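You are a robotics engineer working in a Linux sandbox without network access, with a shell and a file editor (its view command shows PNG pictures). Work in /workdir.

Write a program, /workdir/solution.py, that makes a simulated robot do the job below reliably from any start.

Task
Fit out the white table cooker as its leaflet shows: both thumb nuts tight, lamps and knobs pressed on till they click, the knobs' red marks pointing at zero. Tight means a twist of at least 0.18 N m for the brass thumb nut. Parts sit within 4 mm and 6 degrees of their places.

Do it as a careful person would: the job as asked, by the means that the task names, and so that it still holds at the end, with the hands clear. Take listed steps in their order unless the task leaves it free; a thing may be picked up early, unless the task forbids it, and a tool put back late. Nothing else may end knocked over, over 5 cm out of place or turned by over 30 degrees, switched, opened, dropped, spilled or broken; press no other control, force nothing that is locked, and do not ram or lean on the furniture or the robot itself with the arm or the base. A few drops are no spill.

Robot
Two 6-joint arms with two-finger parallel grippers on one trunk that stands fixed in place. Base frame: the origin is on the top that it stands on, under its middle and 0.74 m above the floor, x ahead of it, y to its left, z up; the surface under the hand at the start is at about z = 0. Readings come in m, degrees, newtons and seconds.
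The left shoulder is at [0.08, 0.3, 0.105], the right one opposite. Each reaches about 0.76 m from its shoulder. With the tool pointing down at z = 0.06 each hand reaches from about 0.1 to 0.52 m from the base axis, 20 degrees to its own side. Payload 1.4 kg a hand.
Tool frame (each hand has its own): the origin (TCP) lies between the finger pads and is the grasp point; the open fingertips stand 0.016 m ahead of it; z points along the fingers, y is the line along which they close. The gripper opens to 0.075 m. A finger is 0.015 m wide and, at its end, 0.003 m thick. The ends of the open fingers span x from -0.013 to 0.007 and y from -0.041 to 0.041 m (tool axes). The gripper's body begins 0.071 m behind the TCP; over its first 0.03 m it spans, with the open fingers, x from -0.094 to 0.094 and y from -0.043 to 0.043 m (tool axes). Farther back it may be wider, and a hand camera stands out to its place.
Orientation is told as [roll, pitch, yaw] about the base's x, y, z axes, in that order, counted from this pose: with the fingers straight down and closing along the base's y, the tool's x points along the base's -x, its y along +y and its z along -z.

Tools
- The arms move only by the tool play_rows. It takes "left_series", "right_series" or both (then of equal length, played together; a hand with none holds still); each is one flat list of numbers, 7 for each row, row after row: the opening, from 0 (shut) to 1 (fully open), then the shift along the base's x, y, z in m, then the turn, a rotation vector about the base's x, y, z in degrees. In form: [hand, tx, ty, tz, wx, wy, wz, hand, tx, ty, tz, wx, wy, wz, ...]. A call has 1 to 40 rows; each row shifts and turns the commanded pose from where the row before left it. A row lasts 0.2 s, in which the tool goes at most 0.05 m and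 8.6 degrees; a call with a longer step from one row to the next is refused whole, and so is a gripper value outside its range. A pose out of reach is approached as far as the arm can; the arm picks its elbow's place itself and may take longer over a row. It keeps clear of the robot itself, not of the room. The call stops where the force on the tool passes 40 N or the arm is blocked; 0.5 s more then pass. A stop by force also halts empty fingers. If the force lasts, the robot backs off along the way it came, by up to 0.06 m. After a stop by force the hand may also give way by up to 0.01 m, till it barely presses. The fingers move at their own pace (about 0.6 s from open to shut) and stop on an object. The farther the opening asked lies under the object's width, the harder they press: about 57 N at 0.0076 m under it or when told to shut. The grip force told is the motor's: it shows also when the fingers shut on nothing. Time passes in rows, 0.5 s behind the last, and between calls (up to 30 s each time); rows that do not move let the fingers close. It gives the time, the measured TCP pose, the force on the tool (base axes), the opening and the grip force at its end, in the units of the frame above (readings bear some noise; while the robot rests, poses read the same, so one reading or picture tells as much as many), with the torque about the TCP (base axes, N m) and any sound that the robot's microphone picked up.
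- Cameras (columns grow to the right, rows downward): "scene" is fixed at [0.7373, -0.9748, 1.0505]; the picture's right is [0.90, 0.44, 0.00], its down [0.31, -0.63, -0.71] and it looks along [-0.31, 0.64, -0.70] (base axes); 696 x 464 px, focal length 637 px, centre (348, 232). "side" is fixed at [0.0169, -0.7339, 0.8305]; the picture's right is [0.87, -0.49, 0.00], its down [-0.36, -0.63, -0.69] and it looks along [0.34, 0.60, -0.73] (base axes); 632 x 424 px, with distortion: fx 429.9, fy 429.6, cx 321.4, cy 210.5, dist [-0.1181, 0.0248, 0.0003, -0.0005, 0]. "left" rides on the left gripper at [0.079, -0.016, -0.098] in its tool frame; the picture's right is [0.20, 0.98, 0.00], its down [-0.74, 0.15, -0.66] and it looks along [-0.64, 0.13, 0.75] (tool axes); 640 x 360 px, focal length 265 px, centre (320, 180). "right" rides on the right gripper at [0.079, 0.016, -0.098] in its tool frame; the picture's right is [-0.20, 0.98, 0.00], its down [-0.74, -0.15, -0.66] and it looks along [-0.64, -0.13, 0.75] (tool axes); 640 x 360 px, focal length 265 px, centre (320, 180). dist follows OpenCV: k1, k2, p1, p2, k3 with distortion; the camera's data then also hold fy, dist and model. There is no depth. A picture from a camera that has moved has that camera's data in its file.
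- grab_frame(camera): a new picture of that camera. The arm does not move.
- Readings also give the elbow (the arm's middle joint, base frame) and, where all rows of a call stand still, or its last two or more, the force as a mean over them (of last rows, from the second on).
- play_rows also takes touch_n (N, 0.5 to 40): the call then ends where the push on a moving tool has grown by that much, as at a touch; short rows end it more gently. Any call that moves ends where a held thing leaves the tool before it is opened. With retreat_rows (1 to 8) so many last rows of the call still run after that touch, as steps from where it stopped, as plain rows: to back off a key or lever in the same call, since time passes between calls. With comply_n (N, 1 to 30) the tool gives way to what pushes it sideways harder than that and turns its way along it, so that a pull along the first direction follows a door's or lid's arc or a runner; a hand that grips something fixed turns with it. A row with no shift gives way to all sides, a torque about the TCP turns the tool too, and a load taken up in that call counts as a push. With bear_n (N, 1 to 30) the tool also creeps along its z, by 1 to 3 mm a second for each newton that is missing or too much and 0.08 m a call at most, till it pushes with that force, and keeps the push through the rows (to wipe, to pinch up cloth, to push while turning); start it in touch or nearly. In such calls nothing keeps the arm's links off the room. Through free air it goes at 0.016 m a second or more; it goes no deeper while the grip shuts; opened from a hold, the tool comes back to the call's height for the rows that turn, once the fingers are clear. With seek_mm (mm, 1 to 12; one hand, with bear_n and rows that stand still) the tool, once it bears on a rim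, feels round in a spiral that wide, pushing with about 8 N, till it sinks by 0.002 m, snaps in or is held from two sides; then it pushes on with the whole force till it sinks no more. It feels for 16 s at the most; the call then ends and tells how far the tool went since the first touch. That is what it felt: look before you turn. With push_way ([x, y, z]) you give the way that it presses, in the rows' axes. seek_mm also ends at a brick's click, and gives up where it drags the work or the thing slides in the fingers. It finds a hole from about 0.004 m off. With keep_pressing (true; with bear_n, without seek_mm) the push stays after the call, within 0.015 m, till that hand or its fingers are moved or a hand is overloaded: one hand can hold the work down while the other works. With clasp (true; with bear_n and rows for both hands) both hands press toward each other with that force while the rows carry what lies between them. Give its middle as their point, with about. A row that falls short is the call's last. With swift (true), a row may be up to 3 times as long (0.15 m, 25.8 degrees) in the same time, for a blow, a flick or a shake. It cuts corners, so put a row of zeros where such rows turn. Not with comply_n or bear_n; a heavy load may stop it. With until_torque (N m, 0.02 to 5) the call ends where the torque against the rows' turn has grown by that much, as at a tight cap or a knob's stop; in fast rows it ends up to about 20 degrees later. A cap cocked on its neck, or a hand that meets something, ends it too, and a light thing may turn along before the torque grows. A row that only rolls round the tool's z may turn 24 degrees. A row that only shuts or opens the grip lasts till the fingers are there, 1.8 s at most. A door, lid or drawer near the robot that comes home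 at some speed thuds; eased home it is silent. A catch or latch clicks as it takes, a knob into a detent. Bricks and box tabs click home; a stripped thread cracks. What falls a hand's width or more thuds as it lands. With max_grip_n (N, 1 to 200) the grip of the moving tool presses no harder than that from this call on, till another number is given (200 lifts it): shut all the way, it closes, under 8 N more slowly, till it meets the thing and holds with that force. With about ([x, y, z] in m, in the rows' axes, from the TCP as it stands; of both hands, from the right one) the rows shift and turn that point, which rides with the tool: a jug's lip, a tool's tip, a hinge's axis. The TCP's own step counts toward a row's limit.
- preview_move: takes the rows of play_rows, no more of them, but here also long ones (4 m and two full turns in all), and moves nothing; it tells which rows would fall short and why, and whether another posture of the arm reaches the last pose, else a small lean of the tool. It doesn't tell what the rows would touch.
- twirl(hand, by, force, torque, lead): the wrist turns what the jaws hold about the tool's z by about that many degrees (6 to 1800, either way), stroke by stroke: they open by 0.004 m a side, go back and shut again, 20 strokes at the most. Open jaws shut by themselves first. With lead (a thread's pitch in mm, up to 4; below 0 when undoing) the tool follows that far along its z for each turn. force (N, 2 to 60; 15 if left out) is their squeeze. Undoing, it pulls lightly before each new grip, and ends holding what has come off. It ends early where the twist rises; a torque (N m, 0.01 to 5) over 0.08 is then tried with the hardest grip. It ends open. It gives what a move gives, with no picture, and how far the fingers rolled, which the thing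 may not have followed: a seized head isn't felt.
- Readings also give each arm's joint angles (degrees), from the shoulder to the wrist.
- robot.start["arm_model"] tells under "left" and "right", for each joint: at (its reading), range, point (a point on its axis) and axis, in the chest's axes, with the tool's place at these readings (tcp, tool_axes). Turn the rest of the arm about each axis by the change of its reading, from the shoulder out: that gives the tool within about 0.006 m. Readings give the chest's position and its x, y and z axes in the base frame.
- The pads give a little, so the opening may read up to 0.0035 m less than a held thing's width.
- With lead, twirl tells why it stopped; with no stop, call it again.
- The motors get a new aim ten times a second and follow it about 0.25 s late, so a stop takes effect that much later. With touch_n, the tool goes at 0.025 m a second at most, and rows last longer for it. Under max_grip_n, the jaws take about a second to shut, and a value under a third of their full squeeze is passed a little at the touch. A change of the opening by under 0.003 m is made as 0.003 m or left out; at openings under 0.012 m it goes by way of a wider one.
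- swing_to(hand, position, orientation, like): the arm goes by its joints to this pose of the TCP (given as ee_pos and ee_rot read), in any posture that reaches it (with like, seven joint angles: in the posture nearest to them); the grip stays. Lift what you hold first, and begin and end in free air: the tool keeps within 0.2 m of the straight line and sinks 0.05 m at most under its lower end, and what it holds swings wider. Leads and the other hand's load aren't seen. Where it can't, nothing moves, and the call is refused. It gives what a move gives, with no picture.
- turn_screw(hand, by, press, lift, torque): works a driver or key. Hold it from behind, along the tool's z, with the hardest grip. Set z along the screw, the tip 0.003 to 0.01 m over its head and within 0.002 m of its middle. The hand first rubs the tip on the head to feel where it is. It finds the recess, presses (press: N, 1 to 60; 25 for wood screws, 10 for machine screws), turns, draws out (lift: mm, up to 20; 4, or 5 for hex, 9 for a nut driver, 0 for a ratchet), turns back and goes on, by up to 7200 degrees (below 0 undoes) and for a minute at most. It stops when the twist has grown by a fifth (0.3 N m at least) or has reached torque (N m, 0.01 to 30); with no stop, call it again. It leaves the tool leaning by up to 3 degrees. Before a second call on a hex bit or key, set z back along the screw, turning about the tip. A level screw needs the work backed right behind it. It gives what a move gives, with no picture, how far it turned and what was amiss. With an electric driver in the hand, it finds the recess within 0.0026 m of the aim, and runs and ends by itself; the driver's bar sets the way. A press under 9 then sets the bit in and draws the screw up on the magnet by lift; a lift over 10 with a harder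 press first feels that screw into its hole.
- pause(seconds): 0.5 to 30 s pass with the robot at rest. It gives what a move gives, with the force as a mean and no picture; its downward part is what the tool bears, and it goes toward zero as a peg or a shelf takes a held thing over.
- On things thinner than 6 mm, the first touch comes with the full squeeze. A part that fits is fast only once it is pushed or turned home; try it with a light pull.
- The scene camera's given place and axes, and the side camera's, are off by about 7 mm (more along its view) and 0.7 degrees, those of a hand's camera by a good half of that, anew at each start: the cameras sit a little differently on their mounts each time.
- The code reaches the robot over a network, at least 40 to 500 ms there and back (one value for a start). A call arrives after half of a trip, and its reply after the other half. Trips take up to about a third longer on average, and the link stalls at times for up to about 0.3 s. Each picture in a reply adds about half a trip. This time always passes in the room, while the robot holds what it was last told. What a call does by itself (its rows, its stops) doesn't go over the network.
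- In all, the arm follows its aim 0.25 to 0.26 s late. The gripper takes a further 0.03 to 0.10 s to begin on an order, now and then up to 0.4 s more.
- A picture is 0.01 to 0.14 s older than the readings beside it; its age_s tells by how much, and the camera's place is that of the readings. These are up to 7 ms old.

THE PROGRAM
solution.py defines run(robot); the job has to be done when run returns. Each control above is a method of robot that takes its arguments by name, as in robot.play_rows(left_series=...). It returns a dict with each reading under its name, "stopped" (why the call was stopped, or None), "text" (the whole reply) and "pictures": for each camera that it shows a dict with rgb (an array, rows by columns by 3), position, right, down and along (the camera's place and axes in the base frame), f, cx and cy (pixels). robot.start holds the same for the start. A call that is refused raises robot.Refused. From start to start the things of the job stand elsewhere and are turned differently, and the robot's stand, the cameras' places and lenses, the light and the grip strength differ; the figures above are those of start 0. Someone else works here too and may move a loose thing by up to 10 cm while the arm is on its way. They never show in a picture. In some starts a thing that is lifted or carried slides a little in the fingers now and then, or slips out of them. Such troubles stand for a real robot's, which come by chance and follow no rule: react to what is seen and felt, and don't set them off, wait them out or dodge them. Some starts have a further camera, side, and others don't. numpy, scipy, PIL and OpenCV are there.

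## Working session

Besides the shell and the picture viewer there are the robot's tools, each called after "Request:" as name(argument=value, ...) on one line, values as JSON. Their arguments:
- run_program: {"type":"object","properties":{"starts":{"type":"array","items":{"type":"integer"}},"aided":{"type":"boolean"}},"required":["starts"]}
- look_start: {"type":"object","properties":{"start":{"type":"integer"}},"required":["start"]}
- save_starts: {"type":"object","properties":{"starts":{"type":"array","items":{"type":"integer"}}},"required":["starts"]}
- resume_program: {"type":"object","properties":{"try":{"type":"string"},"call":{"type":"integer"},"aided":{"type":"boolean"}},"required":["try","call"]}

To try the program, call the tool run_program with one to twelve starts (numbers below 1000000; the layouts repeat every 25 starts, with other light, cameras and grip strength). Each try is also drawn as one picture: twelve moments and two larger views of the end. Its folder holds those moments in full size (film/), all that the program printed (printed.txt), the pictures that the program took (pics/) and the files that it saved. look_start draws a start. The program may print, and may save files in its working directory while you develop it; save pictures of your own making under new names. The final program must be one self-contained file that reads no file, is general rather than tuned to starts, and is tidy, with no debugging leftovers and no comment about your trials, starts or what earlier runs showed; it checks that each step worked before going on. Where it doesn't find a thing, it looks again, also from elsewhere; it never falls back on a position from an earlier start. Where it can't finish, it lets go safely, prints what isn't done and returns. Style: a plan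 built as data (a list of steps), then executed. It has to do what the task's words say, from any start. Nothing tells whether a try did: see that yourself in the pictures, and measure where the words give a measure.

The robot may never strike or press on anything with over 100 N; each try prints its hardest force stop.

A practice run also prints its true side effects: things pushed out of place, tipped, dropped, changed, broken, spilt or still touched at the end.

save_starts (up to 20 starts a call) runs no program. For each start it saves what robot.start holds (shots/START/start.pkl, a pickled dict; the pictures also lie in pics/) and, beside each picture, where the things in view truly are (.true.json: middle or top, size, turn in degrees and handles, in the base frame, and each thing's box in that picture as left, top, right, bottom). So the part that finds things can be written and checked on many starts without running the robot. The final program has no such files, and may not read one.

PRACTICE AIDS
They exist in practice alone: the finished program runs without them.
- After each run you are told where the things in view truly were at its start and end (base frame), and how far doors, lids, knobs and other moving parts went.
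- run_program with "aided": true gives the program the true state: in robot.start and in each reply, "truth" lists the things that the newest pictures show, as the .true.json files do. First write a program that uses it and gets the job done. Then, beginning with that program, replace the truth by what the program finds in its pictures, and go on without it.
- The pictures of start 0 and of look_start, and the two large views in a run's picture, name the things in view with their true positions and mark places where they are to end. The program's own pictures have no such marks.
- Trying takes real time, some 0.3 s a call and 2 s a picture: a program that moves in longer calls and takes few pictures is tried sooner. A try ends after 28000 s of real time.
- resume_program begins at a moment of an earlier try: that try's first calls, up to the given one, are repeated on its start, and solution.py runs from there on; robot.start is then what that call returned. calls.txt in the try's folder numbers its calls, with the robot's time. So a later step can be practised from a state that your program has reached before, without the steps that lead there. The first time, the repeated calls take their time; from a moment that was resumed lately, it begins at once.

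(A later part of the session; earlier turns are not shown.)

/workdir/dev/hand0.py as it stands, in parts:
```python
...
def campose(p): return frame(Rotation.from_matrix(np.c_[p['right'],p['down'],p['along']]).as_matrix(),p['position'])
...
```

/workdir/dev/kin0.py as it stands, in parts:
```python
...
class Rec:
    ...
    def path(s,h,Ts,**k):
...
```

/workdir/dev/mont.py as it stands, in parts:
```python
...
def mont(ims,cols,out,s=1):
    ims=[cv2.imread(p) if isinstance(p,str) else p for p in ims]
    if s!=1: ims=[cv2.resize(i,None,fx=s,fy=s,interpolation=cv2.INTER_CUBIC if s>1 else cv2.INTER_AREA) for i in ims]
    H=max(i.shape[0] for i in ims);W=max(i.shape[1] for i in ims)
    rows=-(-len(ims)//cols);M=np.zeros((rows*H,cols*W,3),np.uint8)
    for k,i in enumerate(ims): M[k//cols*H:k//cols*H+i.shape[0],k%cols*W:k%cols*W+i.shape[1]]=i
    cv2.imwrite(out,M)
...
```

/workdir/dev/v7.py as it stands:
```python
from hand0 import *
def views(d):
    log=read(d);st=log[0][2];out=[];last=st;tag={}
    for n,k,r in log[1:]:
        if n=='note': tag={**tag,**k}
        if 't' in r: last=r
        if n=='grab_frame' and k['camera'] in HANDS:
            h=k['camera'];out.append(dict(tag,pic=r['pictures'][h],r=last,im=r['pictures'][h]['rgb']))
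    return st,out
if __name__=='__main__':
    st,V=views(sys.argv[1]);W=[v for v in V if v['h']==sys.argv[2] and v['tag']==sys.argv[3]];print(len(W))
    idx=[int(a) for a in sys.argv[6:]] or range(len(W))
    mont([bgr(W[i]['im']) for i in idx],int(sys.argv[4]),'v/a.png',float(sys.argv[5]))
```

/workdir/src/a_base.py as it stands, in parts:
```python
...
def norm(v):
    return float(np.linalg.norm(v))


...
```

View /workdir/v/b.png

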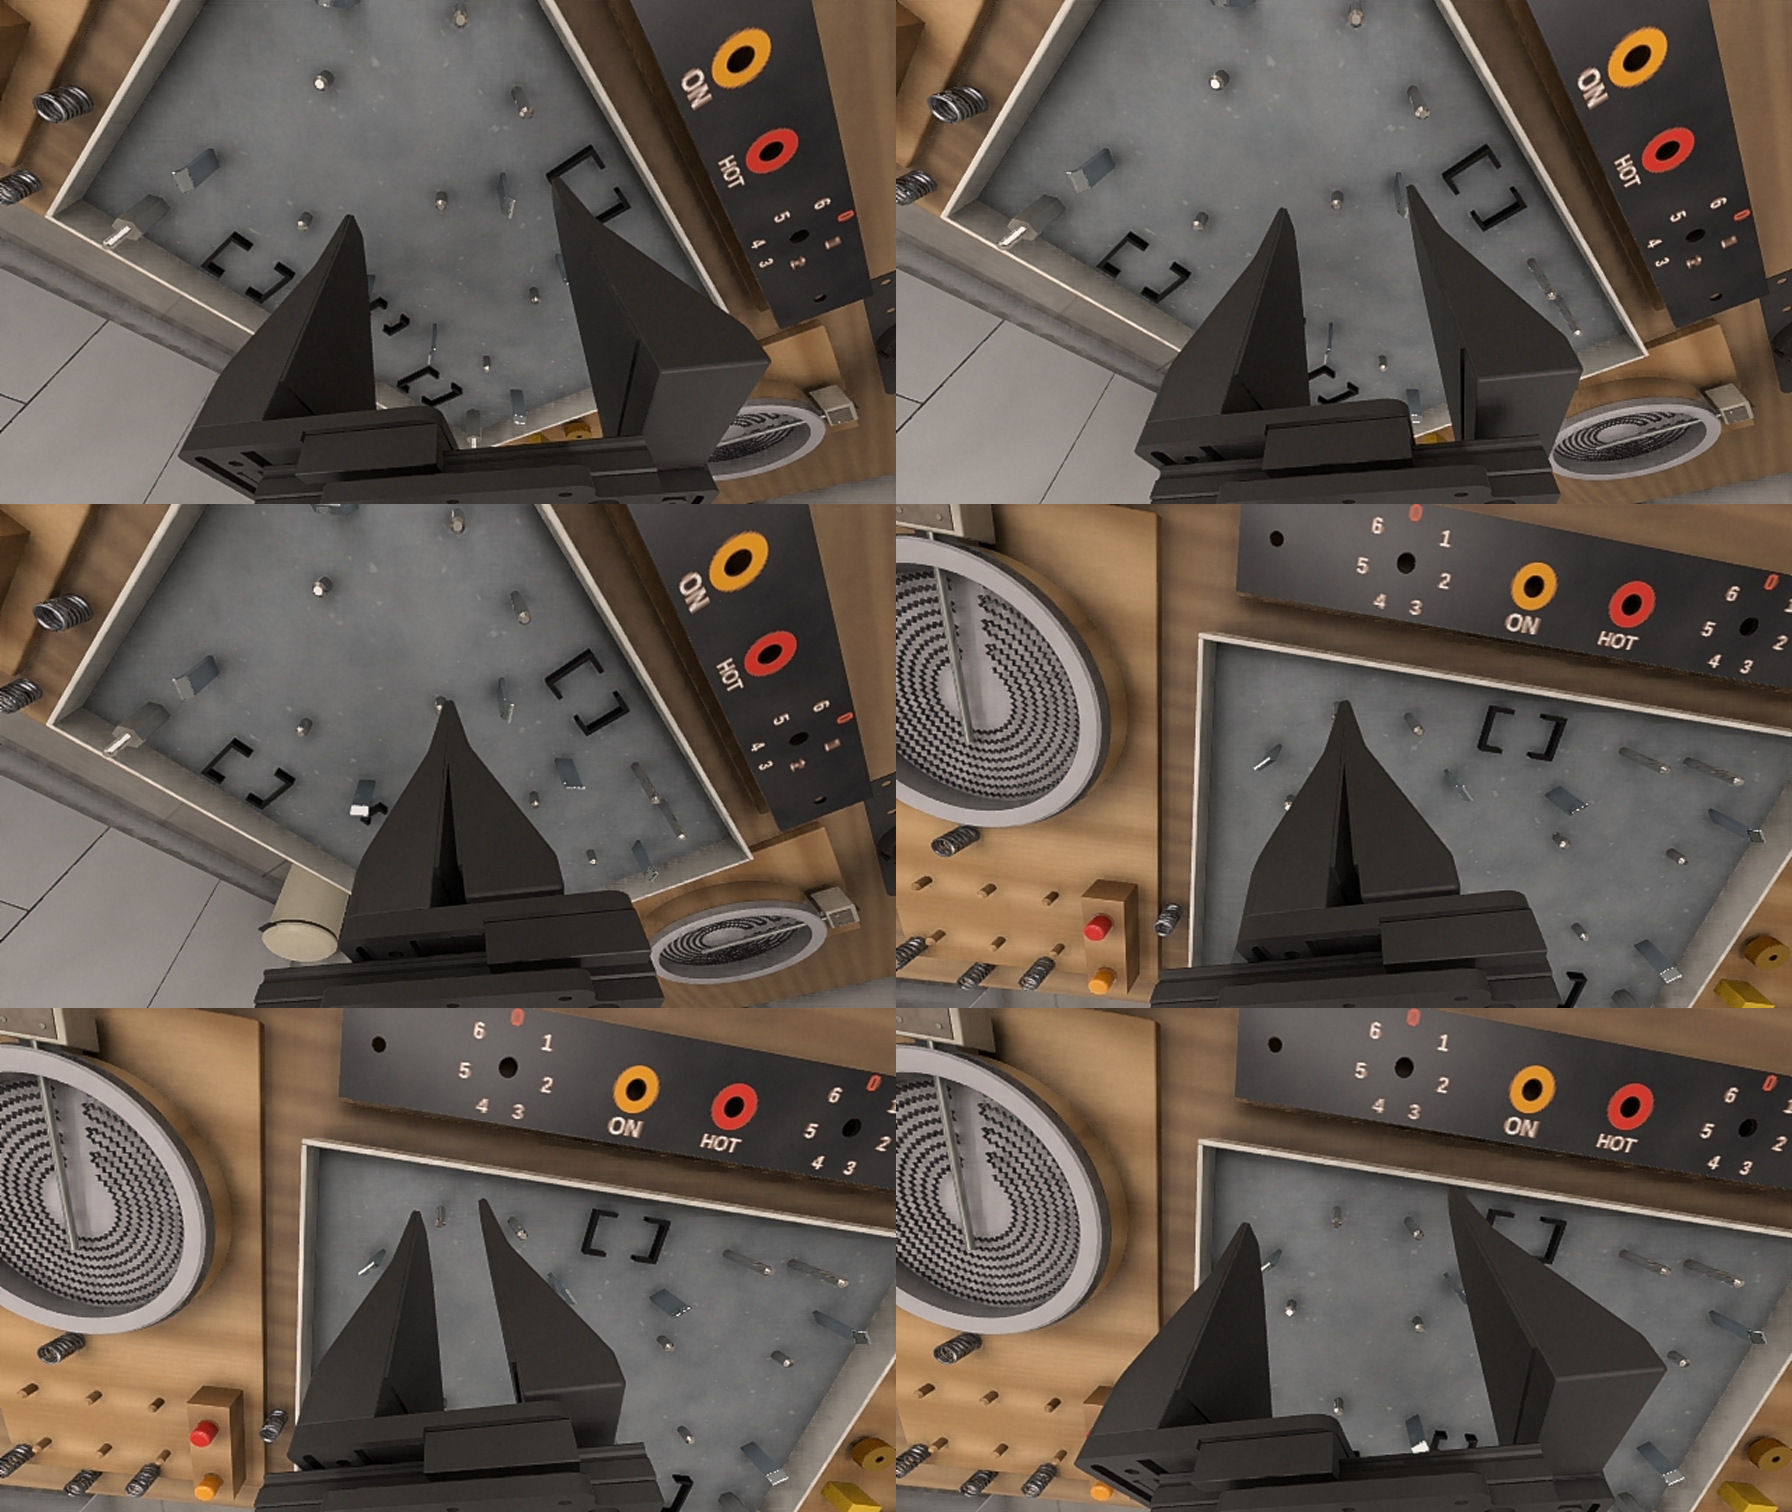

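View /workdir/v/c.png

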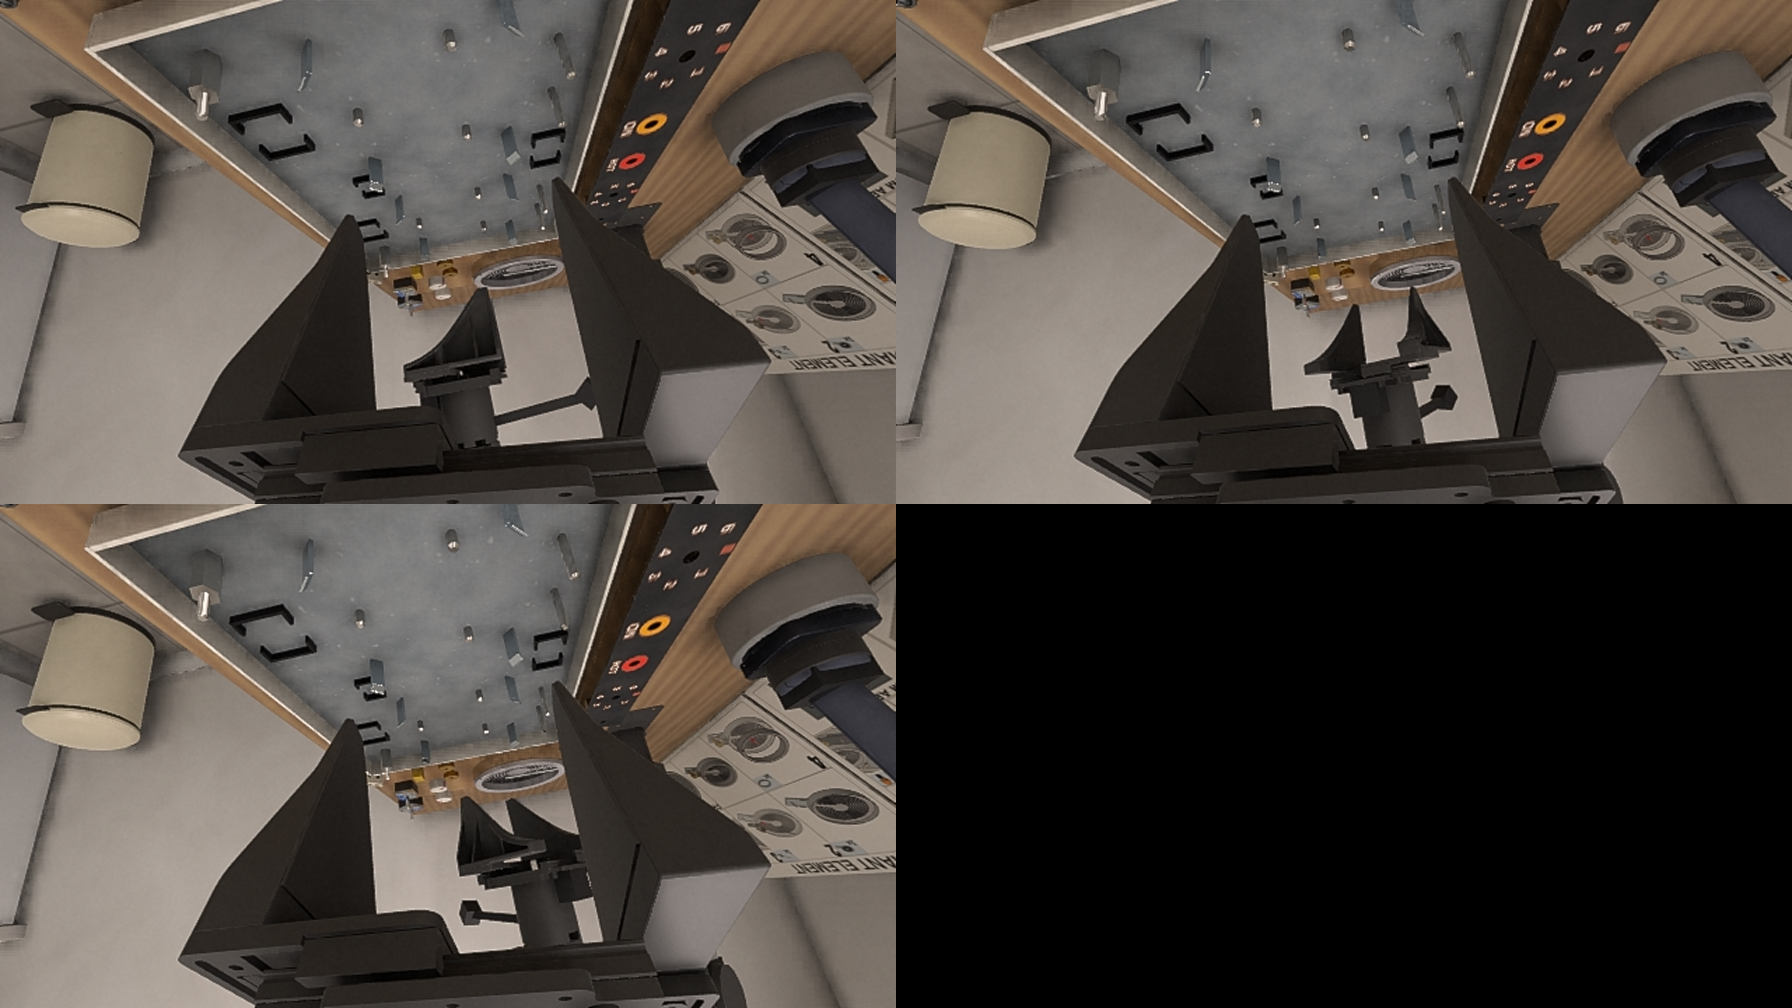

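View /workdir/v/a.png

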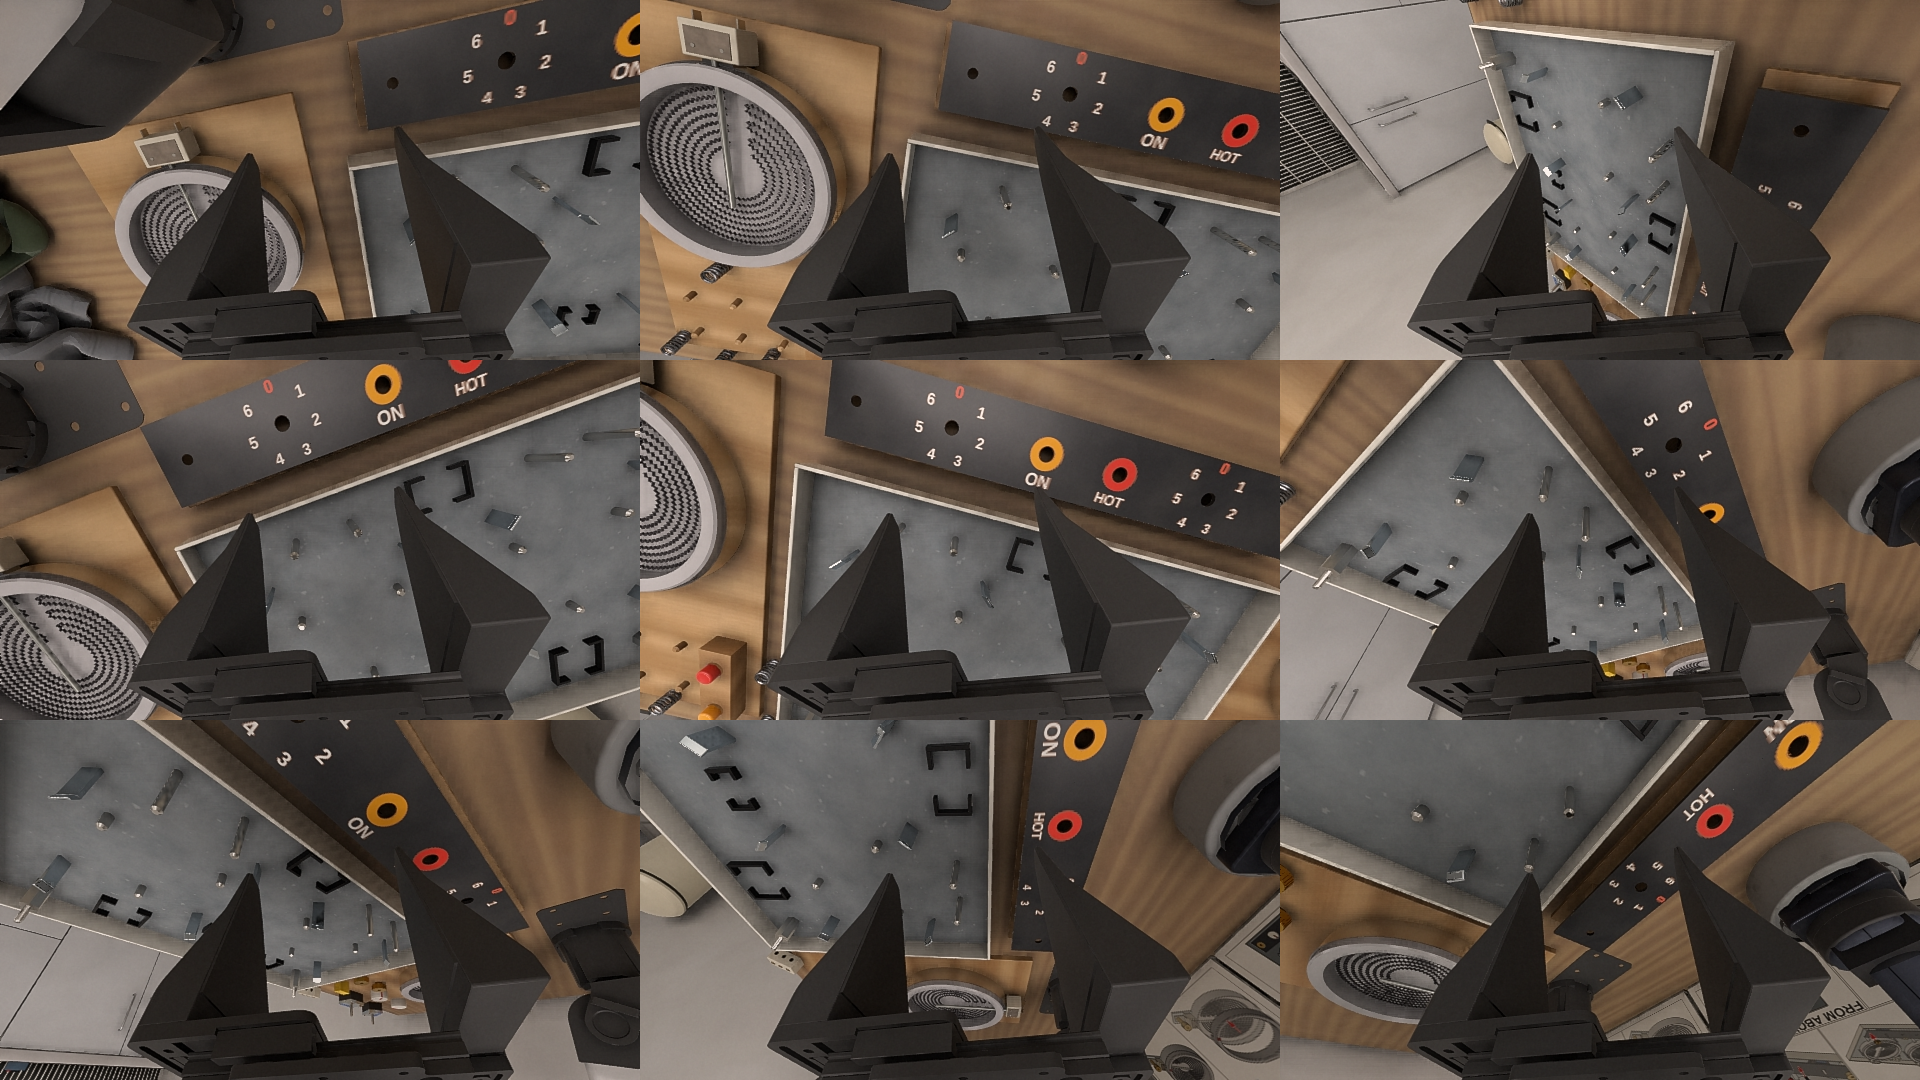

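```bash
cd /workdir; export OMP_NUM_THREADS=1; cat > /tmp/a.py <<'E'
import sys; sys.path.insert(0,'/workdir/dev')
from v7 import *
st,V=views('runs/007_start27');W=[v for v in V if v['h']=='right']
F=[v for v in W if v['tag']=='finger'];O=[v for v in W if v['tag']=='other']
g=lambda im:np.clip((bgr(im)/255.)**.7*400,0,255).astype(np.uint8)
a=cv2.resize(g(F[9]['im'])[110:360,110:570],None,fx=3.5,fy=3.5,interpolation=cv2.INTER_CUBIC)
b=np.hstack([cv2.resize(g(o['im'])[195:325,275+10*i:405+10*i],None,fx=4.1,fy=4.1,interpolation=cv2.INTER_CUBIC) for i,o in enumerate(O)])
cv2.imwrite('v/a.png',np.vstack([a[:,:1599],b[:,:1599]]))
print([v['r']['right_grip_width'] for v in F])
E
python3 /tmp/a.py
```

```text
[0.075, 0.0601, 0.0449, 0.03, 0.0149, 0.0, 0.0, 0.0221, 0.0521, 0.075]
```

View /workdir/v/a.png

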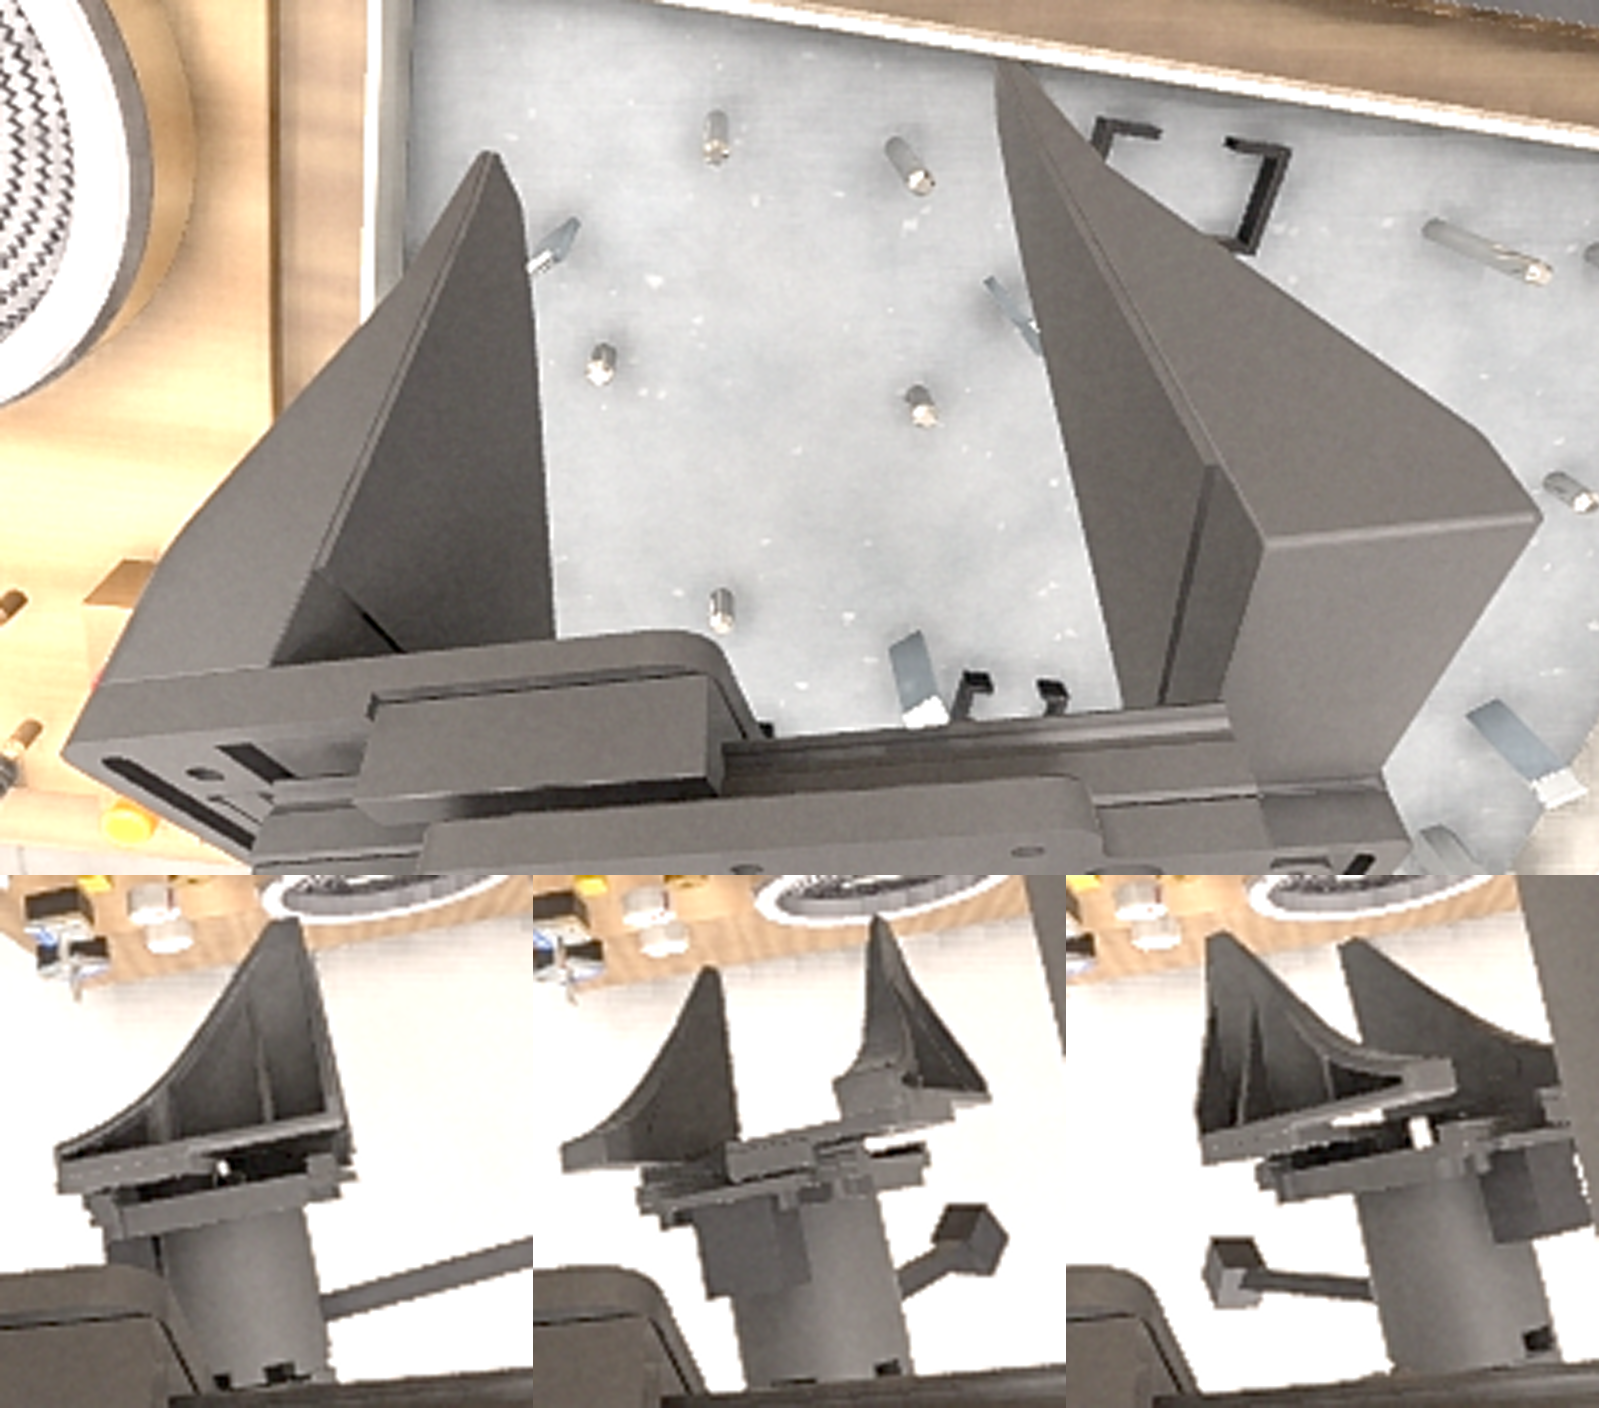

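```bash
cd /workdir; export OMP_NUM_THREADS=1; cat > /tmp/a.py <<'E'
import sys; sys.path.insert(0,'/workdir/dev')
from v7 import *
def crops(d,h,X,n,half=.032):
    st,V=views(d);o=[]
    for v in V:
        if v['h']!=h: continue
        C=campose(v['pic']);c=(np.array(X)-C[:3,3])@C[:3,:3]
        if c[2]<.05: continue
        u=c[:2]/c[2]*264.7+[320,180];r=half/c[2]*264.7
        if 30<u[0]<610 and 20<u[1]<190: o.append((norm(c),cv2.warpAffine(bgr(v['im']),np.array([[150/r,0,150-u[0]*150/r],[0,150/r,150-u[1]*150/r]]),(300,300),flags=cv2.INTER_CUBIC)))
    o=[b for a,b in sorted(o,key=lambda t:t[0])][:n];return o+[np.zeros((300,300,3),np.uint8)]*(n-len(o))
ims=crops('runs/007_start39','left',(.424,.224,.01),3)+crops('runs/007_start37','left',(.292,.451,.008),3)+crops('runs/007_start27','left',(.407,.248,.019),3)+crops('runs/007_start27','left',(.449,.328,.032),3,.04)+crops('runs/007_start37','left',(.456,.254,.018),3)+crops('runs/007_start27','left',(.392,.348,.017),3)+crops('runs/007_start39','right',(.44,-.27,.02),6,.07)+crops('runs/007_start27','right',(.135,-.345,.02),3,.04)+crops('runs/007_start39','right',(.394,-.388,.018),3,.025)
mont(ims,6,'v/a.png')
E
python3 /tmp/a.py
```

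```text
(no output)
```

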